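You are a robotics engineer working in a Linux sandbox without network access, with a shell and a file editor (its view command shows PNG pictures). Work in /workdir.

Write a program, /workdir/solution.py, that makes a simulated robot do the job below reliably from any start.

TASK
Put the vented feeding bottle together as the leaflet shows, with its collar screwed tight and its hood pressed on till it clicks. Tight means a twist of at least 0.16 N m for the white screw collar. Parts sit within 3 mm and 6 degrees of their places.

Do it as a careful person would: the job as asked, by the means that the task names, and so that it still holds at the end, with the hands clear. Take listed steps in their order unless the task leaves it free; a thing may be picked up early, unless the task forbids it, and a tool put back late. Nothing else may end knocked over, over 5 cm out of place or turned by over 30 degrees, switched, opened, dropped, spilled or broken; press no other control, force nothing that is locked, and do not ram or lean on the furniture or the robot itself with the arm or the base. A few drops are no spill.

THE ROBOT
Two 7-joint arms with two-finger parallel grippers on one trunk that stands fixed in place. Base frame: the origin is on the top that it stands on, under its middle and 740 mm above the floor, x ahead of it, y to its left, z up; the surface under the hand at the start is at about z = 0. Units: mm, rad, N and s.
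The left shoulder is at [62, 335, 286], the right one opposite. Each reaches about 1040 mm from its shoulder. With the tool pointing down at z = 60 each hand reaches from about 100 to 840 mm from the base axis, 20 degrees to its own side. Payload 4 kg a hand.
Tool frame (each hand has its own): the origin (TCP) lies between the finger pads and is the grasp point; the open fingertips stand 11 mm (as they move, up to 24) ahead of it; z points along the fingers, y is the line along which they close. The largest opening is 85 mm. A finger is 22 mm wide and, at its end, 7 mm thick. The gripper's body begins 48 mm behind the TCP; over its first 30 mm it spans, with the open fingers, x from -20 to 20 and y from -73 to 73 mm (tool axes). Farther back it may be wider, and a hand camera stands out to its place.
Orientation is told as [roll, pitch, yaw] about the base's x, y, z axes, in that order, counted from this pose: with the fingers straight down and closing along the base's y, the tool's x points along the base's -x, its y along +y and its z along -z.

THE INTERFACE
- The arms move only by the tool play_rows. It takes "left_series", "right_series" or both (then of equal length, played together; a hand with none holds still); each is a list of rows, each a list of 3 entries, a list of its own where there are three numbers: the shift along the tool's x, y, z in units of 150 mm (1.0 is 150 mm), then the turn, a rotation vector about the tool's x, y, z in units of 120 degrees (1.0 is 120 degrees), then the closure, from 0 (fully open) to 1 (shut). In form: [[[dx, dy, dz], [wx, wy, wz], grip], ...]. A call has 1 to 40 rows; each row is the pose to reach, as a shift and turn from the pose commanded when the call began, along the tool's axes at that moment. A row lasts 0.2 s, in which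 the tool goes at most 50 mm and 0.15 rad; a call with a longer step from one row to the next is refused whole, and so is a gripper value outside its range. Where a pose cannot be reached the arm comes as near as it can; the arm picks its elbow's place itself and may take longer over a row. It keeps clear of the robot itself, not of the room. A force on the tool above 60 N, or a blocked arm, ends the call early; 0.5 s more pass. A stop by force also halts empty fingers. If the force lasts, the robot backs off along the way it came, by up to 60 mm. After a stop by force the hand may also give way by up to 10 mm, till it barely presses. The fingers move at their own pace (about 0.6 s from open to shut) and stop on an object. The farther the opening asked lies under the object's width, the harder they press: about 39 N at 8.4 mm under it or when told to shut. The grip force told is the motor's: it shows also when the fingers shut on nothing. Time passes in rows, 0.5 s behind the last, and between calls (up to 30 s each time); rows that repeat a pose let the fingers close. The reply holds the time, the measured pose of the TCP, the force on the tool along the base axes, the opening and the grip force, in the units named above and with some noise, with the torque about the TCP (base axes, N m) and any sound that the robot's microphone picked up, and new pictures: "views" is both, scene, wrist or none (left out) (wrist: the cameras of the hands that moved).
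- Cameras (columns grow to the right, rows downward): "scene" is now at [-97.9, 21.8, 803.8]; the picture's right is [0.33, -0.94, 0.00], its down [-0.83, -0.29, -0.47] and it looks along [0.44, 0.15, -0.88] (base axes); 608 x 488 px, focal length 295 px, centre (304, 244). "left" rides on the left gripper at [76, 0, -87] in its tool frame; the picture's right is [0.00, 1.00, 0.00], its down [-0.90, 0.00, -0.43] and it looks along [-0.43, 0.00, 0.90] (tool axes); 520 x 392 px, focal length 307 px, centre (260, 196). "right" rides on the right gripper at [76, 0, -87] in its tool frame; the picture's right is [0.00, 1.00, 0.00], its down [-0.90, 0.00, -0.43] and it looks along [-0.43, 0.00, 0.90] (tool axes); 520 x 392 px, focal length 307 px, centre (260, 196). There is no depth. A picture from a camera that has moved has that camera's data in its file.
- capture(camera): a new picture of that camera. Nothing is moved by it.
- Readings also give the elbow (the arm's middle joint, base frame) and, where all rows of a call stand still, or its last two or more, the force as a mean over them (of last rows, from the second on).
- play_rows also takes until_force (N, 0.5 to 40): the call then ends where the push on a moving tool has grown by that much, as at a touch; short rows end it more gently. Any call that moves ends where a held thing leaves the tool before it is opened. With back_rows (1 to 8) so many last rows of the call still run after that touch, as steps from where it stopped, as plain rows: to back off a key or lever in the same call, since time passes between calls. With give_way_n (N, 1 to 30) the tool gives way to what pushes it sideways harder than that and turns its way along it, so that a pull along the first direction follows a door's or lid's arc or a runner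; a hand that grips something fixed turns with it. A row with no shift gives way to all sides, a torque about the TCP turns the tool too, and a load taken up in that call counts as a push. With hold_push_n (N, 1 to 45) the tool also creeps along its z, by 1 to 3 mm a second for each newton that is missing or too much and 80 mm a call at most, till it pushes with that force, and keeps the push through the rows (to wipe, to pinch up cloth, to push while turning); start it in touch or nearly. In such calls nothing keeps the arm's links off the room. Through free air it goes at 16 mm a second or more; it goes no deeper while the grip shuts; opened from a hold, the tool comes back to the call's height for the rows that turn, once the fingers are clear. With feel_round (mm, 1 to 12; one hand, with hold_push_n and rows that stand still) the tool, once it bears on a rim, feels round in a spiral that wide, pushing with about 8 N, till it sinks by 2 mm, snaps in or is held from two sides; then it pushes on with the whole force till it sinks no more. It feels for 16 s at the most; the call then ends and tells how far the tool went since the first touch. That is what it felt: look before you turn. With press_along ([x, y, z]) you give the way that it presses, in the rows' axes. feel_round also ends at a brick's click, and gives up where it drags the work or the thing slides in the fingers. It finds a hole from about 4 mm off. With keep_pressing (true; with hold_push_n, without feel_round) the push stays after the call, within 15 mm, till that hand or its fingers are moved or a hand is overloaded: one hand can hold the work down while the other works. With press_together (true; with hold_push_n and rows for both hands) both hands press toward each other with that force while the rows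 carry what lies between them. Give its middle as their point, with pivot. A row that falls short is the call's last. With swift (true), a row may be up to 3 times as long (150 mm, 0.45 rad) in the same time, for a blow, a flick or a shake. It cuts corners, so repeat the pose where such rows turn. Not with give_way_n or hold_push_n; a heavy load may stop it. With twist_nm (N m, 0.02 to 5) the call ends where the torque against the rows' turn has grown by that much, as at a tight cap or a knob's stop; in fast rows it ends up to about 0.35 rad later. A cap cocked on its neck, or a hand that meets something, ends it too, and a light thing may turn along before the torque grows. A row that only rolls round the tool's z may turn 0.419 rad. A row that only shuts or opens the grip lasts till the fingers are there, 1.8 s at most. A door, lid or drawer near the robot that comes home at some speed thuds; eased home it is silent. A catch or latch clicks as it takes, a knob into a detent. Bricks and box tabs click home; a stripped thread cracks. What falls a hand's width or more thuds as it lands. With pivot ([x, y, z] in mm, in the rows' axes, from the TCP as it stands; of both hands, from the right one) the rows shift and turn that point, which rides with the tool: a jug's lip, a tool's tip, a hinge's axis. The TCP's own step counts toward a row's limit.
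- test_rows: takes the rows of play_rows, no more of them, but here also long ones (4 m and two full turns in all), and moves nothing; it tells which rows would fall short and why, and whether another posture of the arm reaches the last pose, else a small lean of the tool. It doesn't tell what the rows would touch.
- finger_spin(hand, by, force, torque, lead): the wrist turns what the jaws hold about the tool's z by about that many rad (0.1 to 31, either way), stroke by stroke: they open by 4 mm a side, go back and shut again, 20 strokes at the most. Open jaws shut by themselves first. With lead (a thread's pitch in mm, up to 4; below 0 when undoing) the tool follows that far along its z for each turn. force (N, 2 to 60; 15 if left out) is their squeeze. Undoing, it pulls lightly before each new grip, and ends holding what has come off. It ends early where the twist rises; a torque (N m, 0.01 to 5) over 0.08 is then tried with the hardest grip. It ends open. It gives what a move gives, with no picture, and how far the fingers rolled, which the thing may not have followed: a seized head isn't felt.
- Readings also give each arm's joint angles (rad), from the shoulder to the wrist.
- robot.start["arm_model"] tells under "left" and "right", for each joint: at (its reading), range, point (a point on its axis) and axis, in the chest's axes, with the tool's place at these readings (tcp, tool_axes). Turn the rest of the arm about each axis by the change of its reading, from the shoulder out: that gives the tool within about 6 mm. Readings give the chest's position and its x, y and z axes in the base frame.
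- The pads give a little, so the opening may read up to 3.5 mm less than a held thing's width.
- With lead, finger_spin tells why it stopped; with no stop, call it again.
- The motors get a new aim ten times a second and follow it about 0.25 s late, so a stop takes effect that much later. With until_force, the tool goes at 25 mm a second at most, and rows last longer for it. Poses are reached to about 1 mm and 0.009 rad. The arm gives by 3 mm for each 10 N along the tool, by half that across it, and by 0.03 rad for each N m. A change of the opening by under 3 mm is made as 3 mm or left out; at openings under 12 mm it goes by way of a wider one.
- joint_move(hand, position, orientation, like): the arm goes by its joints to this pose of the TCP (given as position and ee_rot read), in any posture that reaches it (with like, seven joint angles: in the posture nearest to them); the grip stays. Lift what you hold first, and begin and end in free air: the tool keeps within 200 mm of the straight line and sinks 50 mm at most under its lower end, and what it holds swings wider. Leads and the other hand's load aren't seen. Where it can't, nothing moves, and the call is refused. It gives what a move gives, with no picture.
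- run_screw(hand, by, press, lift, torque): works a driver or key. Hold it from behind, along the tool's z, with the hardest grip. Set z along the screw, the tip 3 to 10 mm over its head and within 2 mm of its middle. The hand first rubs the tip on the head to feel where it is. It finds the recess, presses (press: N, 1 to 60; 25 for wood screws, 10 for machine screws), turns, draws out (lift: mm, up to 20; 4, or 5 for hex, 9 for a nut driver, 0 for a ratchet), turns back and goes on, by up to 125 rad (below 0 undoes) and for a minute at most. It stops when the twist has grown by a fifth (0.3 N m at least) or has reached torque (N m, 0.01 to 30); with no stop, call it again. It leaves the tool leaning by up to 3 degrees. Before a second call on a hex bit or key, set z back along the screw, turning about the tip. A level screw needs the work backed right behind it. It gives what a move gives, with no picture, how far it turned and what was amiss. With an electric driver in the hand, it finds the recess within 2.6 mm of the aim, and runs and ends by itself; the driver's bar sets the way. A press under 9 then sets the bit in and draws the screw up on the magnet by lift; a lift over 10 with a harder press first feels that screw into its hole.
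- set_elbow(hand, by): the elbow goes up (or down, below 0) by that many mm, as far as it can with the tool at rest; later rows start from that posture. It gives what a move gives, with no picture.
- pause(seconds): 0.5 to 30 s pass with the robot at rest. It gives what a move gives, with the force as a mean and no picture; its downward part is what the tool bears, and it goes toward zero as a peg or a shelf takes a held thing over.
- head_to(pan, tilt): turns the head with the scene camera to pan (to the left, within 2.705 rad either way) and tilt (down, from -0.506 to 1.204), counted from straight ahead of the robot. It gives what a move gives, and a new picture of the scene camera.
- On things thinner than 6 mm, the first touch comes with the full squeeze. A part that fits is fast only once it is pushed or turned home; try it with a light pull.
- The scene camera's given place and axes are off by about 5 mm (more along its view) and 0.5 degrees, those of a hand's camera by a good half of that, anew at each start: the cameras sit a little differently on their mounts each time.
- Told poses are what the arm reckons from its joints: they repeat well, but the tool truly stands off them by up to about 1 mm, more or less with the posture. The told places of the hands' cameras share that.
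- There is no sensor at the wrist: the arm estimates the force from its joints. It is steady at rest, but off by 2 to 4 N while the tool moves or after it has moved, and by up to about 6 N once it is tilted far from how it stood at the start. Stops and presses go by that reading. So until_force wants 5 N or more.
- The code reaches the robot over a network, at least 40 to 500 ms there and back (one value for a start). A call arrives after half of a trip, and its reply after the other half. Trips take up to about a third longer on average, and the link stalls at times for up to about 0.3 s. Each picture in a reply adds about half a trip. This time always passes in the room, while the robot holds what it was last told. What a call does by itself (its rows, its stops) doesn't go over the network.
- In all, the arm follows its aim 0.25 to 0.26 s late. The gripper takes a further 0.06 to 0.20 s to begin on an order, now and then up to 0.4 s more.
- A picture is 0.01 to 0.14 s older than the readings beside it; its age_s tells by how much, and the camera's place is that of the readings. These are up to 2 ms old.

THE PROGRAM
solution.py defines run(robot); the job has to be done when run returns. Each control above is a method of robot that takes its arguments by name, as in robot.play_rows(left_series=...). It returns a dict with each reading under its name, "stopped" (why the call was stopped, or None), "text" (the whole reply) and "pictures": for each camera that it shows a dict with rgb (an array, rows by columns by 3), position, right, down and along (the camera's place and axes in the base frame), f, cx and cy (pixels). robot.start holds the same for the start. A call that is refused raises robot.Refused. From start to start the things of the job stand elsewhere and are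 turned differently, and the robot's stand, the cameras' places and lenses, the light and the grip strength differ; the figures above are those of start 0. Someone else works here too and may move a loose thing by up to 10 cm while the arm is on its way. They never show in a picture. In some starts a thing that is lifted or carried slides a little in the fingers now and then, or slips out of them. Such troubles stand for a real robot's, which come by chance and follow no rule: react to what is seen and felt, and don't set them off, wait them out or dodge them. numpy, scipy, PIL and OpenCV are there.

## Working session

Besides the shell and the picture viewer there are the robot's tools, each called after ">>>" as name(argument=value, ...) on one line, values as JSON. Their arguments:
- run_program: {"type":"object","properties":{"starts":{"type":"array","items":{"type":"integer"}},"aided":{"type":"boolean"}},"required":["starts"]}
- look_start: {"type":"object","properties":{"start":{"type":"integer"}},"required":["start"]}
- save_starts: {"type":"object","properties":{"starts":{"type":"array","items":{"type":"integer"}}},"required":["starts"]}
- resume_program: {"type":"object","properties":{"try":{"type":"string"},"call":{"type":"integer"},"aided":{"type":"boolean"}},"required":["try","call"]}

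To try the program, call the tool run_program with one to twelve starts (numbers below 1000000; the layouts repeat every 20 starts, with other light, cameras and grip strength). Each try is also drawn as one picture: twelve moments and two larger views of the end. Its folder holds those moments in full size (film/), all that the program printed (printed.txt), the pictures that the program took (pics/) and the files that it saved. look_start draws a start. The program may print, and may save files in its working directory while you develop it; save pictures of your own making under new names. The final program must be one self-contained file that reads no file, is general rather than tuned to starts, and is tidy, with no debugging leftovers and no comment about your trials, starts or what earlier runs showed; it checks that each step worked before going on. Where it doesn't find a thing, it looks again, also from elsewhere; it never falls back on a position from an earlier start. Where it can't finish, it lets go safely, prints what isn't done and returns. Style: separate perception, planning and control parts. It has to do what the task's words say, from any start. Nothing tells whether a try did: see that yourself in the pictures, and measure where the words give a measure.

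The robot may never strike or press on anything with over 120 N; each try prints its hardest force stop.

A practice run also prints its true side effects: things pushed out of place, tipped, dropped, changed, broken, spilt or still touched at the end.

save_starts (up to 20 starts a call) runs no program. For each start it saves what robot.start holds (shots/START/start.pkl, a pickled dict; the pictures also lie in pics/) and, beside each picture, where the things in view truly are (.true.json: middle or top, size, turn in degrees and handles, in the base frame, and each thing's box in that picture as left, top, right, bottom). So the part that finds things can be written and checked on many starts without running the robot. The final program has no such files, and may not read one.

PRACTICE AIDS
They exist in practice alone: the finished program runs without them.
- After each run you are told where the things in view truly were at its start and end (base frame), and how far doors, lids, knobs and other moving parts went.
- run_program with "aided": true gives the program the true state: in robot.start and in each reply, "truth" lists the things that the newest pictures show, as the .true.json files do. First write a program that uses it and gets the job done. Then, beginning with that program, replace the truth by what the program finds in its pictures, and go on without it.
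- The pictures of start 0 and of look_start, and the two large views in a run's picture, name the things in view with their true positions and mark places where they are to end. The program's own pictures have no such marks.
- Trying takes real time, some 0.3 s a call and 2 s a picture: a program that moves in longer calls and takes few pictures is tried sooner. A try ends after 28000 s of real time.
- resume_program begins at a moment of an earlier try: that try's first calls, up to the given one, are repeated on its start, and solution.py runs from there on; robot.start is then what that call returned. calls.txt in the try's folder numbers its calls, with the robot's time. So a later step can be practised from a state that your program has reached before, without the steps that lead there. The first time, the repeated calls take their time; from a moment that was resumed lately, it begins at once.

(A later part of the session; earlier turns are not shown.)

```bash
cd /workdir; cat src/b_see.py
```

```text
# ======================================================================================
# Perception: the outlines of the known shapes are fitted to the edges in the pictures
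# ======================================================================================

# Half sections (radius, height); a third entry marks a corner that shows as an edge.
SECTIONS = {
    BOTTLE: [(0, 0), (27, 0), (29, 3), (29, 99), (23, 108), (23, 125, 1), (20, 125, 1), (20, 115), (0, 115)],
    TUBE: [(0, 0), (4, 0), (4, 79), (19.7, 94.5), (19.7, 112.5), (23, 112.5), (23, 121, 1), (17.2, 121, 1),
           (17.2, 105), (0, 105)],
    PLUG: [(0, 0), (16.5, 0), (16.5, 6), (23, 6), (23, 8.5), (12, 8.5, 1), (12, 17.4, 1), (2.6, 17.6, 1), (2.6, 14), (0, 14)],
    TEAT: [(0, 0), (23, 0), (23, 3), (18.4, 3, 1), (18.4, 13), (15.8, 20.2), (6.1, 29, 1), (6.1, 37.5), (4.2, 41), (0, 41)],
    COLLAR: [(24.9, 0, 1), (28.8, 0), (28.8, 26.7, 1), (24, 26.7), (24, 34, 1), (18.8, 34, 1), (18.8, 24.8), (24.9, 24.8)],
    HOOD: [(0, 0), (27, 0), (27, 24), (24, 34.7), (17.8, 41, 1), (0, 41)],
    STAND: [(0, 0), (9, 0), (9, 64), (0, 64)],
}
# Colours, as angle (degrees) and length of (log(red / green), log(blue / green)).
TINTS = {TUBE: (142, 0.50), PLUG: (236, 0.58), TEAT: (290, 0.49), HOOD: (133, 0.30)}
SHEET = float(np.hypot(LEAFLET_HEIGHT, LEAFLET_LEAN))
TABLE = np.array([[40.0, -560.0], [920.0, 560.0]])


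def tip_reach(opening):
    """How far the fingertips stand ahead of the TCP."""
    return float(np.interp(opening, [0, 22, 46, 58, 72, 85], [24, 24, 22, 20, 16.5, 11]))


def axes_of(pose):
    return turn_onto(UP, pose.axis) if pose.axis[2] > -0.999 else TOOL_DOWN


class Shape:
    """The solid that a half section sweeps."""
    CELL = 0.25

    def __init__(self, section):
        self.corners = np.array([corner[:2] for corner in section], float)
        self.sharp = [len(corner) > 2 for corner in section]
        self.runs = unit(np.roll(self.corners, -1, axis=0) - self.corners)
        solid = np.zeros((int(self.corners[:, 1].max() / self.CELL) + 9, 130), np.uint8)
        cv2.fillPoly(solid, [np.round(self.corners / self.CELL + [0, 4]).astype(np.int32)], 1)
        self.solid = cv2.erode(solid, np.ones((5, 5), np.uint8)).astype(bool)

    def pierced(self, starts, directions, steps):
        """Which of those rays, in the shape's own axes, go through it."""
        ray = starts[:, None] + directions[:, None] * steps[..., None]
        rows = np.clip(ray[..., 2] / self.CELL + 4.5, 0, self.solid.shape[0] - 1).astype(int)
        columns = np.minimum(np.hypot(ray[..., 0], ray[..., 1]) / self.CELL + 0.5, self.solid.shape[1] - 1)
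        return self.solid[rows, columns.astype(int)].any(axis=1)

    def hides(self, pose, points, eye):
        axes, height = axes_of(pose), self.corners[:, 1].max()
        starts, directions = (points - pose.foot) @ axes, unit(eye - points) @ axes
        nearest = np.einsum("ij,ij->i", UP * height / 2 - starts, directions)
        steps = np.maximum(nearest[:, None] + np.arange(-1, 1, 1.5 / (height / 2 + 25)) * (height / 2 + 25), 1.0)
        return self.pierced(starts, directions, steps)

    def candidates(self, eye, spacing):
        """Points and directions of its corners and of the lines where it curves out of sight."""
        away, facing = np.hypot(*eye[:2]) + 1e-6, np.arctan2(eye[1], eye[0])
        points, tangents = [], []
        for k, (radius, z) in enumerate(self.corners):
            before, run = self.runs[k - 1], self.runs[k]
            if radius == 0:
                continue
            angles = np.linspace(0, 2 * np.pi, int(2 * np.pi * radius / spacing) + 4, endpoint=False)
            seen = [r[1] * (away * np.cos(angles) - radius) - r[0] * (eye[2] - z) > 0 for r in (before, run)]
            convex = before[0] * run[1] > before[1] * run[0]
            angles = facing + angles[seen[0] | seen[1] if self.sharp[k] else (seen[0] != seen[1]) & convex]
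            c, s = np.cos(angles), np.sin(angles)
            points.append(np.c_[radius * c, radius * s, np.full(len(c), z)])
            tangents.append(np.c_[-s, c, 0 * c])
            cosine = (radius + run[0] / run[1] * (eye[2] - z)) / away if run[1] > 0 else 1.0
            if abs(cosine) < 1:
                length = np.linalg.norm(self.corners[(k + 1) % len(self.corners)] - self.corners[k])
                count = int(length / spacing) + 1
                radii, heights = (self.corners[k] + np.outer((np.arange(count) + 0.5) / count * length, run)).T
                for angle in facing + np.array([-1, 1]) * np.arccos(cosine):
                    points.append(np.outer(radii, heading(angle)) + np.outer(heights, UP))
                    tangents.append(np.tile(run[0] * heading(angle) + run[1] * UP, (count, 1)))
        return np.concatenate(points), np.concatenate(tangents)

    def edges(self, pose, eye, spacing):
        """Its edges as seen from eye: points, directions, and which side of each is empty (or 0)."""
        axes = axes_of(pose)
        eye = axes.T @ (eye - pose.foot)
        points, tangents = self.candidates(eye, spacing)
        shown = ~self.pierced(points, unit(eye - points), 0.9 * np.arange(1, 42) ** 1.25)
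        points, tangents = points[shown], tangents[shown]
        rays = unit(points - eye)
        aside = unit(np.cross(rays, tangents))
        steps = np.sinh(np.linspace(-3, 3, 71)) * 9
        full = [self.pierced(points + sign * 1.2 * aside, rays, steps) for sign in (-1, 1)]
        return pose.foot + points @ axes.T, tangents @ axes.T, full[0].astype(float) - full[1]


SHAPES = {part: Shape(section) for part, section in SECTIONS.items()}


def sample(image, pixels):
    """Bilinear values of an image at pixels (..., 2); zero outside."""
    flat = pixels.reshape(-1, 2).astype(np.float32)
    spare = -len(flat) % 512
    flat = np.concatenate([flat, np.zeros((spare, 2), np.float32)]).reshape(-1, 512, 2)
    values = cv2.remap(image, flat, None, cv2.INTER_LINEAR).reshape(flat.shape[0] * 512, -1)
    return values[:len(values) - spare].reshape(*pixels.shape[:-1], *image.shape[2:])


def box_hides(low, high, points, eye):
    """Which points a box with those corners hides from eye (all in the box's axes)."""
    span = points - eye
    span = np.where(np.abs(span) < 1e-9, 1e-9, span)
    a, b = (low - eye) / span, (high - eye) / span
    enter, leave = np.minimum(a, b).max(axis=-1), np.maximum(a, b).min(axis=-1)
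    return (enter < leave) & (enter < 1) & (leave > 0)


class View:
    """A picture, with the camera's place and the maps that the fits read."""

    def __init__(self, picture, side, frame, opening):
        self.picture = picture
        self.side, self.frame, self.opening = side, frame, opening
        self.rgb = np.asarray(picture["rgb"], np.float32)
        self.told = Frame(np.array(picture["position"], float),
                          Rotation.from_matrix(np.array([picture[k] for k in ("right", "down", "along")]).T).as_matrix())
        self.camera = self.told
        self.focal, self.centre = picture["f"], np.array([picture["cx"], picture["cy"]]) - 0.5
        self.board = None       # the leaflet's sheet, once its place is known
        self.maps = {}

    def correct(self, mount):
        """Shifts and turns the camera in its own axes, by mount (6 numbers)."""
        self.camera = Frame(self.told.p + self.told.R @ mount[:3], self.told.R @ turn(mount[3:]))

    def project(self, points):
        local = (points - self.camera.p) @ self.camera.R
        return self.centre + self.focal * local[..., :2] / np.maximum(local[..., 2:], 1.0)

    def shows(self, points):
        """Which points lie in the picture and are not behind the camera's own hand."""
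        pixels = self.project(points)
        shown = ((pixels > 3) & (pixels < np.array(self.rgb.shape[1::-1]) - 4)).all(axis=-1)
        if self.board is not None:
            local, eye = ((p - self.board.p) @ self.board.R for p in (points, self.camera.p))
            shown &= ~box_hides(np.array([-LEAFLET_WIDTH / 2 - 3, -1, -3]), np.array([LEAFLET_WIDTH / 2 + 3, 4, SHEET + 3]), local, eye)
        if self.frame is not None:
            local, eye = ((p - self.frame.p) @ self.frame.R for p in (points, self.camera.p))
            half, tip = self.opening / 2, tip_reach(self.opening)
            boxes = (((-12, half, tip - 40), (12, half + 10, tip + 1)), ((-14, half + 5, -50), (14, half + 20, tip - 18)),
                     ((-18, half + 5, -90), (18, 78, tip - 38)), ((-20, 0, -90), (20, 78, -48)))
            for low, high in boxes:
                for mirror in ([1, 1, 1], [1, -1, 1]):
                    shown &= ~box_hides(np.array(low), np.array(high), local * mirror, eye * mirror)
        return shown

    def edge_map(self, blur, faint):
        """Edge strength, from 0 to 1, as a vector at twice the angle of the edge's normal."""
        grain, knee = (1.0, 0.004) if faint else (0.7, 0.04)
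        if (faint, 0) not in self.maps:
            smooth = cv2.GaussianBlur(self.rgb, (0, 0), grain)
            mixed = smooth @ np.float32([[0.33, 1.0, 0.5], [0.34, -1.0, 0.5], [0.33, 0.0, -1.0]])
            level = cv2.GaussianBlur(mixed[..., 0], (0, 0), 5.0) + 25
            gx, gy = (cv2.Scharr(mixed, -1, *order) / (32 * level[..., None]) for order in ((1, 0), (0, 1)))
            xx, xy, yy = (gx * gx).sum(2), (gx * gy).sum(2), (gy * gy).sum(2)
            strength = np.sqrt(xx + yy) + 1e-6
            self.maps[faint, 0] = np.dstack([xx - yy, 2 * xy]) / (strength * (strength + knee))[..., None]
        if (faint, blur) not in self.maps:
            gain = np.float32(np.hypot(1, blur / (2.1 * grain)))
            self.maps[faint, blur] = gain * cv2.GaussianBlur(self.maps[faint, 0], (0, 0), blur)
        return self.maps[faint, blur]

    def hues(self):
        """Log ratios of red and of blue to green, counted from the picture's grey."""
        if "hues" not in self.maps:
            logs = np.log(cv2.GaussianBlur(self.rgb, (0, 0), 0.7) + 6)
            hues = logs[..., [0, 2]] - logs[..., 1:2]
            self.maps["hues"] = hues - np.median(hues[::4, ::4], axis=(0, 1))
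        return self.maps["hues"]

    def tint_map(self, part, blur):
        """From 0 to 1: how much each pixel has the part's colour."""
        if (part, 0) not in self.maps:
            angle, length = TINTS[part]
            along, across = (self.hues() @ np.float32(heading(np.radians(angle + a))[:2]) for a in (0, 90))
            self.maps[part, 0] = np.clip((along - 1.2 * np.abs(across)) / (0.75 * length) - 0.15, 0, 1)
        if (part, blur) not in self.maps:
            self.maps[part, blur] = cv2.GaussianBlur(self.maps[part, 0], (0, 0), blur)
        return self.maps[part, blur]

    def tint_near(self, part, point, radius):
        pixel, span = self.project(point), radius * self.focal / np.linalg.norm(point - self.camera.p)
        (left, top), (right, bottom) = (np.maximum(pixel + sign * span, 0).astype(int) for sign in (-1, 1))
        return self.tint_map(part, 1.2)[top:bottom, left:right].sum() > 0.02 * span * span

    def response(self, part, points, tangents, empty, blur):
        """How well the picture agrees with a part's edges, point by point."""
        pixels = self.project(points)
        run = unit(self.project(points + 0.5 * tangents) - pixels)
        edge = sample(self.edge_map(blur, faint=part is BOTTLE), pixels)
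        agreement = edge[..., 0] * (run[..., 1] ** 2 - run[..., 0] ** 2) - 2 * edge[..., 1] * run[..., 0] * run[..., 1]
        if part in TINTS:
            tint, out = self.tint_map(part, blur), run[..., ::-1] * [-1, 1] * (0.7 + blur)
            agreement = agreement + empty * (sample(tint, pixels - out) - sample(tint, pixels + out))
        return agreement


class Outline:
    """The edges of a part that one view shows."""

    def __init__(self, view, part, pose, others=(), spacing=1.5, squash=1.0):
        points, tangents, empty = SHAPES[part].edges(pose, view.camera.p, spacing)
        if squash != 1.0:
            jaws = view.frame.R[:, 1]
            narrow = np.eye(3) - (1 - squash) * np.outer(jaws, jaws)
            points, tangents = pose.foot + (points - pose.foot) @ narrow, tangents @ narrow
        shown = view.shows(points)
        for other, at in others:
            shown &= ~SHAPES[other].hides(at, points, view.camera.p)
        self.view, self.part, self.share = view, part, shown.mean()
        self.points, self.tangents, self.empty = points[shown], tangents[shown], empty[shown]

    def total(self, points, blur):
        """The summed response with its points at those places (..., n, 3)."""
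        return self.view.response(self.part, points, self.tangents, self.empty, blur).sum(axis=-1)


@dataclass(frozen=True, eq=False)
class Freedom:
    """A way in which a fit may move a thing: a shift, or a turn about its pivot."""
    direction: np.ndarray
    spread: float           # how far it is expected to be off
    reach: float = 0.0      # how far the first, coarse search goes
    turns: bool = False


@dataclass(frozen=True, eq=False)
class Fit:
    poses: list
    score: float            # the mean response of the edges that show
    sights: float           # in how many views, counting parts of one, it shows

    @property
    def weight(self):
        return self.score * self.sights / (self.sights + 0.5)

    @property
    def pose(self):
        return self.poses[0]


def level_freedoms(reach, height_spread=None):
    freedoms = [Freedom(np.eye(3)[k], reach, reach) for k in (0, 1)]
    return freedoms + ([Freedom(UP, height_spread)] if height_spread else [])


def fit(views, members, freedoms, others=(), squash=1.0):
    """Moves the members [(part, pose)] as one thing to where the views show them best."""
    parts, poses = zip(*members)
    pivot = poses[0].at(parts[0].tips)
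    pixel = min(np.linalg.norm(view.camera.p - pivot) / view.focal for view in views)
    scales = np.array([pixel / 25 if f.turns else pixel for f in freedoms])
    spreads = np.array([f.spread for f in freedoms])
    twists = np.array([np.roll(np.r_[f.direction, 0, 0, 0], 3 * f.turns) for f in freedoms])
    amounts, moved = np.zeros(len(freedoms)), list(poses)
    for blur in (2.5, 1.2, 0.0):
        hiding = [(part, pose) for part, pose in zip(parts, moved) if part is not BOTTLE]
        outlines = [Outline(view, part, pose, [h for h in hiding if h[0] is not part] + list(others),
                            max(1.2, 2.5 * pixel), squash) for view in views for part, pose in zip(parts, moved)]
        sights = sum(outline.share for outline in outlines) / len(parts)
        outlines = [outline for outline in outlines if len(outline.points)]
        count = sum(len(outline.points) for outline in outlines)
        if count < 12:
            return Fit(list(poses), 0.0, sights)
        centre = pivot + (amounts @ twists)[:3]
        flows = [twists[:, None, :3] + np.cross(twists[:, None, 3:], o.points - centre) for o in outlines]

        def score(steps):
            return sum(o.total(o.points + np.tensordot(steps * scales, flow, 1), blur)
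                       for o, flow in zip(outlines, flows)) / count

        def cost(steps):
            return 0.03 * np.log1p((((amounts + steps * scales) / spreads) ** 2).sum(axis=-1)) - score(steps)

        steps = np.zeros(len(freedoms))
        if blur > 2:
            counts = [int(f.reach / scale / 2.5) for f, scale in zip(freedoms, scales)]
            grid = np.stack(np.meshgrid(*[2.5 * np.arange(-n, n + 1) for n in counts]), -1).reshape(-1, len(counts))
            steps = grid[np.argmin(np.concatenate([cost(chunk) for chunk in np.array_split(grid, len(grid) // 500 + 1)]))]
        simplex = steps + np.vstack([np.zeros(len(steps)), np.eye(len(steps)) * (0.6 + blur / 2)])
        steps = minimize(cost, steps, method="Nelder-Mead", options=dict(initial_simplex=simplex, xatol=0.04, fatol=1e-3)).x
        best = float(score(steps))
        amounts = amounts + steps * scales
        twist = amounts @ twists
        swing = turn(twist[3:])
        moved = [Pose(pivot + twist[:3] + swing @ (pose.foot - pivot), swing @ pose.axis) for pose in poses]
    return Fit(moved, best, sights)


def grid_over(low, high, step):
    xs, ys = (np.arange(a, b + step / 2, step) for a, b in zip(low, high))
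    return np.array([[x, y, 0.0] for x in xs for y in ys])


def search(views, members, area=TABLE, others=(), count=4):
    """The best fits of the members [(part, pose)], given about the origin, anywhere in the area."""
    tile, part = 66.0, members[0][0]
    shifts = grid_over([-30, -30], [30, 30], 6.0)
    peaks = []
    for centre in grid_over(area[0], area[1], tile):
        middle = centre + members[0][1].at(part.height * 0.8)
        seeing = [view for view in views if view.shows(middle + 25 * np.vstack([np.eye(3), -np.eye(3)])).any()]
        if part in TINTS and not any(view.tint_near(part, middle, tile) for view in seeing):
            continue
        totals, points = np.zeros(len(shifts)), 0
        for view in seeing:
            blur = min(2.5 * 2 ** round(np.log2(max(0.4 * 4 * view.focal / np.linalg.norm(middle - view.camera.p), 1))), 10)
            for member, pose in members:
                outline = Outline(view, member, Pose(pose.foot + centre, pose.axis), spacing=7.0)
                if len(outline.points):
                    totals += outline.total(outline.points + shifts[:, None], blur)
                    points += len(outline.points)
        peaks.append((totals.max() / (points + 40), centre + shifts[totals.argmax()]))
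    fits, tried = [], []
    for _, place in sorted(peaks, key=lambda peak: -peak[0]):
        if len(tried) < count and all(np.linalg.norm(place - earlier) > 20 for earlier in tried):
            tried.append(place)
            moved = [(member, Pose(pose.foot + place, pose.axis)) for member, pose in members]
            fits.append(fit(views, moved, level_freedoms(10.0), others))
    return sorted(fits, key=lambda found: -found.weight)


def board_of(leaflet):
    """The frame of the leaning sheet: x along its foot, z up the sheet."""
    return Frame(leaflet.p, leaflet.R @ turn([-np.arctan2(LEAFLET_LEAN, LEAFLET_HEIGHT), 0, 0]))


def leaflet_scores(views, placings, blur, density):
    """How well the leaflet's border shows at each placing (x, y, yaw)."""
    along_, up = np.array([LEAFLET_WIDTH, 0, 0]), np.array([0, LEAFLET_LEAN, LEAFLET_HEIGHT])
    shares = (np.arange(density) + 0.5)[:, None] / density
    local = np.vstack([(shares - 0.5) * along_ + k * up for k in (0, 1)] + [shares * up + k * along_ for k in (-0.5, 0.5)])
    runs = np.repeat(unit(np.array([along_, up])), 2 * density, axis=0)
    axes = turn(placings[:, 2:] * UP).astype(np.float32)
    points = np.einsum("nij,kj->nki", axes, local) + (placings * [1, 1, 0])[:, None]
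    tangents = np.einsum("nij,kj->nki", axes, runs)
    return sum(view.response(None, points, tangents, 0, blur).mean(axis=1) for view in views) / len(views)


def find_leaflet(views, parts_middle):
    """The leaflet's frame and score; it stands near the parts and faces them."""
    placings = np.array([[*(parts_middle + back * heading(yaw + np.pi / 2) + aside * heading(yaw))[:2], yaw]
                         for yaw in np.radians(np.arange(0, 360, 4)) for back in range(70, 440, 16)
                         for aside in range(-288, 289, 24)])
    scores = np.concatenate([leaflet_scores(views, chunk, 7.0, 5) for chunk in np.array_split(placings, 20)])
    best, tried = (0.0, None), []
    for placing in placings[np.argsort(-scores)[:400]]:
        if len(tried) < 12 and all(np.abs((placing - earlier) / [40, 40, 0.15]).max() > 1 for earlier in tried):
            tried.append(placing)
            for blur in (7.0, 2.5):
                simplex = placing + np.vstack([np.zeros(3), np.diag([1.5, 1.5, 0.006]) * blur])
                result = minimize(lambda x: -leaflet_scores(views, x[None], blur, 24)[0], placing, method="Nelder-Mead",
                                  options=dict(initial_simplex=simplex, xatol=0.5, fatol=1e-3))
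                placing = result.x
            best = max(best, (-result.fun, Frame(placing * [1, 1, 0], turn(UP * placing[2]))), key=lambda b: b[0])
    return best


class Calibration:
    """How a hand's camera sits off its told place, from several views of things that stood still."""
    SPREAD = np.array([3.0, 3.0, 5.0, 0.005, 0.005, 0.005])

    def __init__(self):
        self.mount = np.zeros(6)
        self.heights = []       # for each thing, the height expected and how far that may be off
        self.sightings = []     # the thing's number, the camera's told place and axes, the point as it saw it

    def begin(self, height, spread):
        self.heights.append((height, spread))

    def add(self, view, point):
        """Takes a sighting of the latest thing, and returns the place that now fits it best."""
        seen = (point - view.camera.p) @ view.camera.R
        self.sightings.append((len(self.heights) - 1, view.told.p, view.told.R, seen))
        things, eyes, axes, seen = (np.array(column) for column in zip(*self.sightings))
        heights, spreads = np.array(self.heights).T
        ranges = np.linalg.norm(seen, axis=1, keepdims=True)
        rays = np.einsum("nij,nj->ni", axes, seen / ranges)

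        def points(mount):
            return eyes + np.einsum("nij,nj->ni", axes, mount[:3] + seen @ turn(mount[3:]).T)

        def misses(unknowns):
            mount, places = unknowns[:6], unknowns[6:].reshape(-1, 3)
            off = points(mount) - places[things]
            deep = (off * rays).sum(axis=1, keepdims=True)
            errors = np.hstack([(off - deep * rays) / (0.25 + ranges / 1000), deep / (ranges / 110) ** 2])
            return np.r_[errors.ravel(), mount / self.SPREAD, (places[:, 2] - heights) / spreads]

        places = np.zeros((len(heights), 3))
        places[things] = points(self.mount)
        best = least_squares(misses, np.r_[self.mount, places.ravel()], loss="soft_l1",
                             x_scale=np.r_[self.SPREAD, np.full(places.size, 3.0)]).x
        self.mount = best[:6]
        last = points(self.mount)[-1]
        return last + rays[-1] * (best[-1] - last[2]) / rays[-1, 2]


class Eyes:
    """Keeps the world up to date with what the views show."""
    LEAST_SCORE = {BOTTLE: 0.42, TUBE: 0.38, PLUG: 0.38, TEAT: 0.42, COLLAR: 0.33, HOOD: 0.33}

    def __init__(self, world):
        self.world = world
        self.cameras = {side: Calibration() for side in SIDES}

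    def prepare(self, *views):
        for view in views:
            view.correct(self.cameras[view.side].mount)
            view.board = self.world.leaflet and board_of(self.world.leaflet)

    def plain(self, part, found):
        return found.score >= self.LEAST_SCORE[part] and found.sights >= 0.35

    def outstanding(self, thing, fits):
        """The best of the fits that have room, if it is clearly better than those elsewhere."""
        fits = [found for found in fits if self.world.has_room(thing, found.pose)]
        rivals = [found.weight for found in fits if np.linalg.norm(found.pose.foot - fits[0].pose.foot) > 30]
        return fits[0] if fits and fits[0].weight > 1.2 * max(rivals, default=0.2) else None

    def survey(self, views):
        """Adds to the world what it lacks, and returns the names of what is still missing."""
        world = self.world
        self.prepare(*views)
        finds = [(part, found) for part in ORDER if part not in world.places
                 for found in search(views, [(part, Pose(TRAY_FLOOR * UP))])]
        for part, found in sorted(finds, key=lambda find: -find[1].weight):
            if part not in world.places and found.weight > 0.3 and world.has_room(part, found.pose):
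                world.places[part] = found.pose
        feet = np.array([world.places[part].foot for part in ORDER if part in world.places])
        if len(feet) == len(ORDER):
            world.places[STAND] = world.places[TUBE]
            score, leaflet = find_leaflet(views, feet.mean(axis=0))
            world.leaflet = leaflet if score > 0.12 else None
            self.prepare(*views)
            for area in ((feet.min(axis=0)[:2] - 100, feet.max(axis=0)[:2] + 100), TABLE):
                if BOTTLE not in world.places:
                    fits = search(views, [(BOTTLE, Pose(np.zeros(3)))], area, world.others(BOTTLE), count=6)
                    found = self.outstanding(BOTTLE, fits)
                    if found:
                        world.places[BOTTLE] = found.pose
        return [part.name for part in (BOTTLE,) + ORDER if part not in world.places] + ["leaflet"] * (not world.leaflet)

    def locate(self, thing, views, reach, held=()):
        """Looks for a standing thing within reach of where it was. Tells whether it was found."""
        world = self.world
        self.prepare(*views)
        was = world.places[thing].foot * [1, 1, 0]
        members = [(part, pose.shifted(-was)) for part, pose in world.members(thing)]
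        area = np.clip([was[:2] - reach, was[:2] + reach], TABLE[0] - reach, TABLE[1] + reach)
        found = self.outstanding(thing, search(views, members, area, world.others(thing) + list(held)))
        if found is None or not self.plain(members[0][0], found):
            return False
        world.places[thing] = world.places[thing].shifted(found.pose.foot - members[0][1].foot - was)
        return True

    def has_moved(self, view):
        """Whether a view from the side plainly shows the bottle elsewhere than it was."""
        world = self.world
        self.prepare(view)
        was = world.places[BOTTLE].foot
        members = [(part, pose.shifted(-was)) for part, pose in world.members(BOTTLE)] + [(BOTTLE, Pose(np.zeros(3)))]
        found = self.outstanding(BOTTLE, search([view], members, (was[:2] - 130, was[:2] + 130)))
        return bool(found) and self.plain(COLLAR, found) and np.linalg.norm(found.poses[-1].foot - was) > 12

    def begin(self, thing, side):
        """Starts a series of measurements of a thing that stands still."""
        part, pose = self.world.members(thing)[0]
        self.cameras[side].begin(pose.at(part.tips)[2], 0.5 if pose.foot[2] == TRAY_FLOOR else 1.5)

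    def measure(self, thing, view):
        """Refines the thing's place, and the camera's with it. Tells whether the thing is still there."""
        world = self.world
        self.prepare(view)
        members = world.members(thing)
        part, pose = members[0]
        ray = unit(pose.at(part.tips) - view.camera.p)
        across = unit(np.cross(ray, view.camera.R[:, 0]))
        freedoms = [Freedom(across, 6.0, 12.0), Freedom(np.cross(ray, across), 6.0, 12.0), Freedom(ray, 5.0)]
        found = fit([view], members, freedoms, world.others(thing))
        if not self.plain(part, found):
            return False
        shift = self.cameras[view.side].add(view, found.pose.at(part.tips)) - pose.at(part.tips)
        world.places[thing] = world.places[thing].shifted(shift * [1, 1, thing is not BOTTLE])
        return True

    def fit_held(self, part, view, pose, tilting=False):
        """A held part's pose in the tool frame, or None where it doesn't show."""
        self.prepare(view)
        x, y, z = view.frame.R.T
        freedoms = [Freedom(x, 4.0, 9.0), Freedom(z, 4.0, 9.0), Freedom(y, 1.0)]
        freedoms += [Freedom(y, 0.07, 0.15, turns=True)] * tilting
        squash = min(view.opening / part.width, 1.0) if part is TEAT else 1.0
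        found = fit([view], [(part, pose.carried_by(view.frame))], freedoms, squash=squash)
        return found.pose.within(view.frame) if found.score > 0.75 * self.LEAST_SCORE[part] else None

    def take_up(self, part, view):
        """The load of a hand that has just shut on a part, and thereby centred it."""
        origin = self.world.places[part]
        pose = origin.within(view.frame)
        seen = self.fit_held(part, view, pose.shifted([0, -pose.at(part.tips)[1], 0]))
        if seen is None:
            return None
        off = seen.foot - pose.foot
        return Load(part, origin, pose.shifted(off * [0, 1, 0]), np.clip(off * [1, 0, 1], -2.5, 2.5))

    def follow(self, load, view):
        """Notes how the load has slid or turned in the fingers. Tells whether it is still seen there."""
        part, expected = load.part, load.pose.shifted(load.bias)
        seen = self.fit_held(part, view, expected, tilting=True)
        turned = seen is not None and angle_between(seen.axis, expected.axis) > np.radians(3.0)
        if seen is not None and not turned:
            seen = self.fit_held(part, view, expected)
        if seen is None:
            return False
        slide, ray = seen.at(part.tips) - expected.at(part.tips), unit(expected.at(part.tips) - CAMERA_PLACE)
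        if turned or abs(slide @ ray) > 3.0 or abs(np.cross(slide, ray)[1]) > 0.9:
            load.pose = seen.shifted(-load.bias)
        else:
            load.pose = load.pose.shifted(slide * [0, 1, 0])
        return True

    def inspect(self, part, views):
        """The pose of a part that should be on the bottle, or None where it isn't seen there."""
        world = self.world
        self.prepare(*views)
        x, y, _ = np.eye(3)
        freedoms = [Freedom(x, 3.0, 9.0), Freedom(y, 3.0, 9.0), Freedom(UP, 3.0, 9.0),
                    Freedom(x, 0.03, turns=True), Freedom(y, 0.03, turns=True)]
        others = [(TEAT, world.seat_of(TEAT))] * (part is COLLAR)
        found = fit(views, [(part, world.seat_of(part))], freedoms, others)
        return found.pose if self.plain(part, found) else None
```

```bash
cd /workdir; cat src/c_plan.py
```

```text
# ======================================================================================
# Planning: arm postures, room round the arms, and the choice of arm and grasp
# ======================================================================================

TRAVEL_HEIGHT = 360.0       # of the TCP, for moves by the joints: above all on the table
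HOVER = 60.0                # a last look is taken this far back from a grasp
FAR_HOVER = 140.0
CARRY_GAP = 22.0            # a carried part passes this far above the bottle


def hand_spheres(opening):
    """Spheres (x, y, z, radius) that cover a hand and its wrist, in the tool frame."""
    half, tip = opening / 2, tip_reach(opening)
    side = [(x, half + 4.5 + flare, z, 5.0) for x in (-7, 0, 7)
            for z, flare in ((tip - 5, 0), (tip - 15, 1), (tip - 25, 3), (tip - 34, 5))]
    side += [(0, half + 14, -28, 15), (0, half + 16, -48, 17), (0, 52, -70, 22),
             (0, 42, -92, 22), (62, 25, -152, 28)]
    middle = [(0, 0, -72, 24), (0, 0, -112, 40), (0, 0, -155, 44), (0, 0, -205, 46),
              (0, 0, -255, 48), (80, 0, -98, 18), (55, 0, -105, 15), (-42, 0, -100, 18)]
    return np.array(side + [(x, -y, z, r) for x, y, z, r in side] + middle, float)


class ArmModel:
    """A shoulder-elbow-wrist arm, taken with its elbow up."""

    def __init__(self, start, side):
        model = start["arm_model"][side]
        chest = np.array(start["chest axes"]).T
        points = np.array(model["point"] + [model["tcp"]]) @ chest.T + start["chest position"]
        axes = unit(np.array(model["axis"]) @ chest.T)
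        for i, reading in enumerate(model["at"]):      # stretch the arm straight up
            back = turn(-reading * axes[i])
            points[i + 1:] = (points[i + 1:] - points[i]) @ back.T + points[i]
            axes[i + 1:] = axes[i + 1:] @ back.T
        self.side = side
        self.outward = 1.0 if side == "left" else -1.0
        self.shoulder = np.array([*points[0, :2], points[1, 2]])
        self.upper, self.fore, self.hand = np.diff(points[[1, 3, 5, 7], 2])
        self.signs = np.sign(axes[np.arange(7), [2, 1, 2, 1, 2, 1, 2]])
        self.limits = np.array(model["range"])

    def frame(self, joints):
        q = np.asarray(joints) * self.signs
        upper = Rotation.from_euler("ZYZ", q[:3]).as_matrix()
        fore = upper @ turn([0.0, q[3], 0.0])
        hand = fore @ Rotation.from_euler("ZYZ", q[4:]).as_matrix()
        p = self.shoulder + self.upper * upper[:, 2] + self.fore * fore[:, 2] + self.hand * hand[:, 2]
        return Frame(p, hand * [-1, -1, 1])

    def postures(self, places, axes):
        """Joint angles, elbows, wrists and the ease (1 is plenty, below 0 fails) of poses."""
        wrists = places - self.hand * axes[:, :, 2]
        span = wrists - self.shoulder
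        length = np.linalg.norm(span, axis=1)
        a, b = self.upper, self.fore
        bend = np.arccos(np.clip((length ** 2 - a * a - b * b) / (2 * a * b), -1, 1))
        pan = np.arctan2(span[:, 1], span[:, 0])
        pitch = np.arccos(span[:, 2] / length) - np.arctan2(b * np.sin(bend), a + b * np.cos(bend))
        elbows = self.shoulder + a * np.c_[np.sin(pitch) * np.cos(pan), np.sin(pitch) * np.sin(pan), np.cos(pitch)]
        fore = Rotation.from_euler("ZY", np.c_[pan, pitch + bend]).as_matrix()
        m = fore.transpose(0, 2, 1) @ (axes * [-1, -1, 1])
        joints = np.c_[pan, pitch, 0 * pan, bend, np.arctan2(m[:, 1, 2], m[:, 0, 2]),
                       np.arccos(np.clip(m[:, 2, 2], -1, 1)), np.arctan2(m[:, 2, 1], -m[:, 2, 0])]
        if abs(joints[0, 4]) > np.pi / 2 + 0.3:         # the same pose with the wrist bent back
            joints[:, 5] *= -1
            joints[:, [4, 6]] -= np.pi * np.sign(joints[:, [4, 6]])
        joints *= self.signs
        spare = np.minimum(joints - self.limits[:, 0], self.limits[:, 1] - joints)
        ease = (spare / [0.6, 0.3, 0.3, 0.25, 0.8, 0.2, 0.9]).min(axis=1)
        ease = np.minimum(ease, (a + b - 6 - length) / 30)
        ease = np.minimum(ease, 0.4 + 2 * np.abs(joints[:, 5]))
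        if len(joints) > 1 and np.abs(np.diff(joints, axis=0)).max() > 1.0:
            ease[:] = -1.0
        return joints, elbows, wrists, ease

    def joints(self, frame):
        return self.postures(frame.p[None], frame.R[None])[0][0]

    def spheres(self, frames, opening):
        """Spheres over the hand and links at all those frames, and the ease of the worst."""
        places, axes = np.array([f.p for f in frames]), np.array([f.R for f in frames])
        _, elbows, wrists, ease = self.postures(places, axes)
        local = hand_spheres(opening)
        hand = places[:, None] + np.einsum("nij,kj->nki", axes, local[:, :3])
        share = np.linspace(0, 1, 6)[None, :, None]
        links = np.concatenate([wrists[:, None] + share * (elbows - wrists)[:, None],
                                elbows[:, None] + 0.45 * share * (self.shoulder - elbows)[:, None]], axis=1)
        radii = np.r_[local[:, 3], np.full(links.shape[1], 56.0)]
        centres = np.concatenate([hand, links], axis=1)
        return np.c_[centres.reshape(-1, 3), np.tile(radii, len(frames))], float(ease.min())

    def aloft(self, frame):
        """The frame raised to the travel height, and drawn in as far as the reach needs."""
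        high = frame.at_height(max(TRAVEL_HEIGHT, frame.p[2]))
        span = high.p - self.hand * high.R[:, 2] - self.shoulder
        level = np.hypot(*span[:2])
        wanted = np.clip(level, 170.0, np.sqrt(max(675.0 ** 2 - span[2] ** 2, 200.0 ** 2)))
        return high.shifted(unit(span * [1, 1, 0]) * (wanted - level))

    def parked(self):
        out = heading(self.outward * 1.5)
        return Frame(self.shoulder * [1, 1, 0] + 215 * out + 440 * UP, tool_axes(self.outward * np.pi))


def along(*corners, step=45.0):
    """Frames along the straight path through those corners."""
    frames = [corners[0]]
    for a, b in zip(corners, corners[1:]):
        distance, angle = a.gap(b)
        count = int(max(distance / step, angle / 0.3)) + 1
        frames += [a.toward(b, k / count) if angle > 1e-3 else a.shifted((b.p - a.p) * k / count)
                   for k in range(1, count + 1)]
    return frames


class Obstacles:
    """Everything an arm must keep off. Room is a distance over the distance wished for."""

    def __init__(self, world, arms, without=()):
        self.leaflet = world.leaflet
        self.spheres = np.zeros((0, 4))
        mast = unit(np.array([-100.0, 0.0, 670.0]))
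        self.posts = [(Pose(np.zeros(3)), 130.0, 55.0, 25.0), (Pose(np.array([55.0, 0, 85])), 50.0, 45.0, 25.0),
                      (Pose(130 * UP, mast), 800.0, 35.0, 60.0)]
        self.posts += [(Pose(arm.shoulder * [1, 1, 0]), 330.0, 55.0, 25.0) for arm in arms.values()]
        for part, pose in world.places.items():
            if part not in without:
                height = world.stack_top() if part is BOTTLE else part.height
                self.posts.append((pose, height, part.radius, 25.0 if part in (BOTTLE, TUBE) else 12.0))

    def with_arm(self, arm, frame, opening):
        self.spheres = arm.spheres([frame], opening)[0]
        self.spheres = self.spheres[self.spheres[:, 3] > 10]
        return self

    def rooms(self, spheres):
        centres, radii = spheres[:, :3], spheres[:, 3]
        rooms = [((centres[:, 2] - radii) / np.where(radii > 10, 18.0, 0.1)).min()]
        for pose, length, radius, wish in self.posts:
            offset = centres - pose.foot
            height = offset @ pose.axis
            beside = np.sqrt(np.maximum((offset ** 2).sum(axis=1) - height ** 2, 0)) - radius
            beyond = np.abs(height - length / 2) - length / 2
            gap = np.hypot(np.maximum(beside, 0), np.maximum(beyond, 0)) + np.minimum(np.maximum(beside, beyond), 0)
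            rooms.append((gap - radii).min() / wish)
        if self.leaflet is not None:
            x, y, z = ((centres - self.leaflet.p) @ self.leaflet.R).T
            front = unit(np.array([-LEAFLET_HEIGHT, LEAFLET_LEAN]))
            back = unit(np.array([LEAFLET_HEIGHT, LEAFLET_DEPTH - LEAFLET_LEAN]))
            off = np.max([front[0] * y + front[1] * z, back[0] * (y - LEAFLET_DEPTH) + back[1] * z,
                          z - LEAFLET_HEIGHT], axis=0)
            aside = np.abs(x) - LEAFLET_WIDTH / 2
            gap = np.where((off > 0) & (aside > 0), np.hypot(off, aside), np.maximum(off, aside))
            rooms.append((gap - radii).min() / 55.0)
        if len(self.spheres):
            big = spheres[radii > 10]
            gap = np.linalg.norm(big[:, None, :3] - self.spheres[:, :3], axis=2) - big[:, 3:] - self.spheres[:, 3]
            rooms.append((gap / np.where((big[:, 3:] > 50) | (self.spheres[:, 3] > 50), 70.0, 12.0)).min() + 0.5)
        return rooms


@dataclass(frozen=True, eq=False)
class Grasp:
    side: str
    frame: Frame
    opening: float
    merit: float


def merit_of(rooms):
    """Near 1 where all rooms are ample; the tightest one counts most."""
    return float(1 - np.sum(np.exp(-2.2 * np.array(rooms))) * 1.5)


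def beside(frame):
    """The frame from which the camera sees what lies under that one, past a held part."""
    return frame.shifted(-55 * unit(frame.R[:, 0] * [1, 1, 0]))


def seat_frame(hold, seat, axes):
    """The tool frame, turned as near to axes as may be, that puts a held part at its seat."""
    axes = turn_onto(axes @ hold.axis, seat.axis) @ axes
    return Frame(seat.foot - axes @ hold.foot, axes)


def grasp_frame(part, pose, axes):
    """The tool frame with those axes whose pads take the part at its gripping height."""
    slant = angle_between(-axes[:, 2], pose.axis)
    middle = pose.at(part.tips + 6 + 4 * np.sin(slant))
    return Frame(middle - (tip_reach(part.width) - 6) * axes[:, 2], axes)


class Planner:
    def __init__(self, start, world):
        self.world = world
        self.arms = {side: ArmModel(start, side) for side in SIDES}

    def obstacles(self, side, without=(), holder=None):
        """What that arm has to keep off while the other one is parked, or is at the holder's grasp."""
        other = self.arms[SIDES[side == "left"]]
        frame, opening = (holder.frame, BOTTLE.width) if holder else (other.parked(), FULL_OPENING)
        return Obstacles(self.world, self.arms, without).with_arm(other, frame, opening)

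    def rooms(self, side, frames, opening, obstacles):
        spheres, ease = self.arms[side].spheres(frames, opening)
        return [ease] if ease <= 0 else [ease] + obstacles.rooms(spheres)

    def carrying(self, part, hold, frame):
        """The frame at the height where the held part clears the bottle."""
        return frame.shifted(UP * (self.world.stack_top() + CARRY_GAP - hold.carried_by(frame).foot[2]))

    def carry_rooms(self, side, part, hold, start, down, obstacles):
        """The rooms on the way of a held part from start to its seat, and of the hand from there on."""
        arm, opening = self.arms[side], part.width + 16
        over = self.carrying(part, hold, down)
        rooms = self.rooms(side, along(start, self.carrying(part, hold, start), beside(over), over), opening, obstacles[0])
        return rooms + self.rooms(side, along(down, over, arm.aloft(over)), opening, obstacles[1])

    def in_sight(self, part, frame):
        """Whether the hand's camera has a free view of the part from there."""
        eye, aim = frame.p + frame.R @ CAMERA_PLACE, self.world.places[part].at(part.tips)
        return not any(SHAPES[other].hides(pose, aim + 10 * np.eye(3), eye).any() for other, pose in self.world.others(part))

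    def pick(self, part, favoured=None, shunned=()):
        """The best grasp from which a standing part can be carried to its seat."""
        pose, seat = self.world.places[part], self.world.seat_of(part)
        opening = part.width + 16
        best = Grasp(None, None, 0.0, -np.inf)
        for side, arm in self.arms.items():
            obstacles = [self.obstacles(side, [part, BOTTLE] if self.world.on_bottle(part) else [part]),
                         self.obstacles(side, [part, BOTTLE])]
            for lean in np.radians([0, 12, -12, 24, -24]):
                for yaw in np.radians(np.arange(0, 360, 12)):
                    grasp = grasp_frame(part, pose, tool_axes(yaw, lean))
                    cost = 1.2 * abs(lean) + 0.12 * (favoured not in (None, side))
                    cost += 0.3 * sum(side == g.side and grasp.gap(g.frame)[1] < 0.4 for g in shunned)
                    if best.merit > 1 - cost:
                        continue
                    hold, far = pose.within(grasp), grasp.backed(FAR_HOVER)
                    rooms = self.rooms(side, along(arm.aloft(far), far, grasp), opening, obstacles[0])
                    if min(rooms) > 0:
                        more = self.carry_rooms(side, part, hold, grasp, seat_frame(hold, seat, grasp.R), obstacles)
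                        merit = merit_of(rooms + more) - cost - 0.5 * (not self.in_sight(part, grasp))
                        if min(more) > 0 and merit > best.merit:
                            best = Grasp(side, grasp, opening, merit)
        return best if best.side else None

    def setting(self, side, load, start):
        """The frame at which a hand that is now at start best sets its load on the bottle."""
        part, best = load.part, (-np.inf, None)
        obstacles = [self.obstacles(side, [BOTTLE])] * 2
        for swing in np.radians([0, 20, -20, 40, -40, 60, -60, 90, -90]):
            down = seat_frame(load.pose, self.world.seat_of(part), turn(UP * swing) @ start.R)
            rooms = self.carry_rooms(side, part, load.pose, start, down, obstacles)
            if min(rooms) > 0:
                best = max(best, (merit_of(rooms) - 0.5 * abs(swing), down), key=lambda option: option[0])
        return best[1]

    def screwing(self):
        """The grasps of the hand that holds the bottle and of the one that turns the collar."""
        bottle, collar = self.world.places[BOTTLE], self.world.seat_of(COLLAR)
        best = None
        for side in SIDES:
            top = self.arms[SIDES[side == "left"]]
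            to_bottle = bottle.foot - top.shoulder
            facing = np.arctan2(to_bottle[1], to_bottle[0]) + np.pi
            turning = grasp_frame(COLLAR, collar, tool_axes(facing))
            sweep = [grasp_frame(COLLAR, collar, tool_axes(facing + a)) for a in np.linspace(1.5, -1.5, 9)]
            sweep = along(top.aloft(turning), turning, sweep[0]) + sweep
            around = self.obstacles(side, [BOTTLE])
            for yaw in np.radians(np.arange(0, 360, 7.5)):
                frame = Frame(bottle.at(BOTTLE.tips) - 5 * heading(yaw), tool_axes(yaw, np.radians(60)))
                holder = Grasp(side, frame, FULL_OPENING, 0.0)
                rooms = self.rooms(side, along(*self.holder_path(holder)), FULL_OPENING, around)
                if min(rooms) > 0:
                    rooms += self.rooms(top.side, sweep, 70.0, self.obstacles(top.side, [BOTTLE], holder))
                if min(rooms) > 0 and (best is None or merit_of(rooms) > best[1].merit):
                    best = holder, Grasp(top.side, turning, COLLAR.width + 16, merit_of(rooms))
        return best

    def pressing(self, favoured, top, start):
        """The grasp at which the nearly shut fingertips stand on the top of the hood."""
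        best, opening = None, 14.0
        for side, arm in self.arms.items():
            obstacles = self.obstacles(side, [BOTTLE])
            for axes in [start.R] + [tool_axes(yaw) for yaw in np.radians(np.arange(0, 360, 15))]:
                frame = Frame(top - tip_reach(opening) * axes[:, 2], axes)
                rooms = self.rooms(side, along(arm.aloft(frame), frame), FULL_OPENING, obstacles)
                merit = merit_of(rooms) - 0.3 * (side != favoured) - 0.2 * (axes is not start.R)
                if min(rooms) > 0 and angle_between(-axes[:, 2], UP) < 0.45 and (best is None or merit > best.merit):
                    best = Grasp(side, frame, opening, merit)
        return best

    def holder_path(self, holder):
        back = -unit(holder.frame.R[:, 2] * [1, 1, 0])
        near = holder.frame.shifted(55 * back + 18 * UP)
        above = holder.frame.shifted(75 * back + 120 * UP)
        return self.arms[holder.side].aloft(above), above, near, holder.frame

    def lookouts(self, side, further=False):
        """Frames from which that hand's camera overlooks the table."""
        out = self.arms[side].outward
        spots = ((270, 200, 90), (540, 200, 90), (330, -40, 115))
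        if further:
            spots = ((420, 330, 110), (520, 40, 65), (330, 90, 180), (250, 0, 20))
        return [self.arms[side].aloft(Frame(np.array([x, out * y, 410.0]), tool_axes(-out * np.radians(yaw))))
                for x, y, yaw in spots]

    def viewpoints(self, side, target):
        """Up to three frames from which that hand's camera sees the target, each from another side."""
        arm, frames = self.arms[side], []
        to_target = target - arm.shoulder
        for yaw in np.arctan2(to_target[1], to_target[0]) + np.array([1.2, np.pi, -1.2, 2.2, -2.2, 0.7, -0.7]):
            frame = arm.aloft(Frame(target - 90 * heading(yaw), tool_axes(yaw)))
            sight = unit(frame.R.T @ (target - frame.p) - CAMERA_PLACE)
            if angle_between(sight, CAMERA_AXIS) < 0.5 and arm.spheres([frame], FULL_OPENING)[1] > 0.1:
                frames.append(frame)
        return frames[:3]

    def swivels(self, side, frame, holder=None):
        """Frames turned about the tool's z, as far apart as there is room for."""
        obstacles, angles = self.obstacles(side, holder=holder), [0.0, 0.0]
        for end, sign in enumerate((-1, 1)):
            for angle in sign * np.arange(0.25, 1.8, 0.25):
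                turned = Frame(frame.p, frame.R @ turn(UP * angle))
                if min(self.rooms(side, along(frame, turned), FULL_OPENING, obstacles)) < 0.45:
                    break
                angles[end] = angle
        low = max(angles[0], min(-1.0, angles[1] - 2.0))
        return [Frame(frame.p, frame.R @ turn(UP * a)) for a in (low, min(angles[1], low + 2.0)) if a]
```

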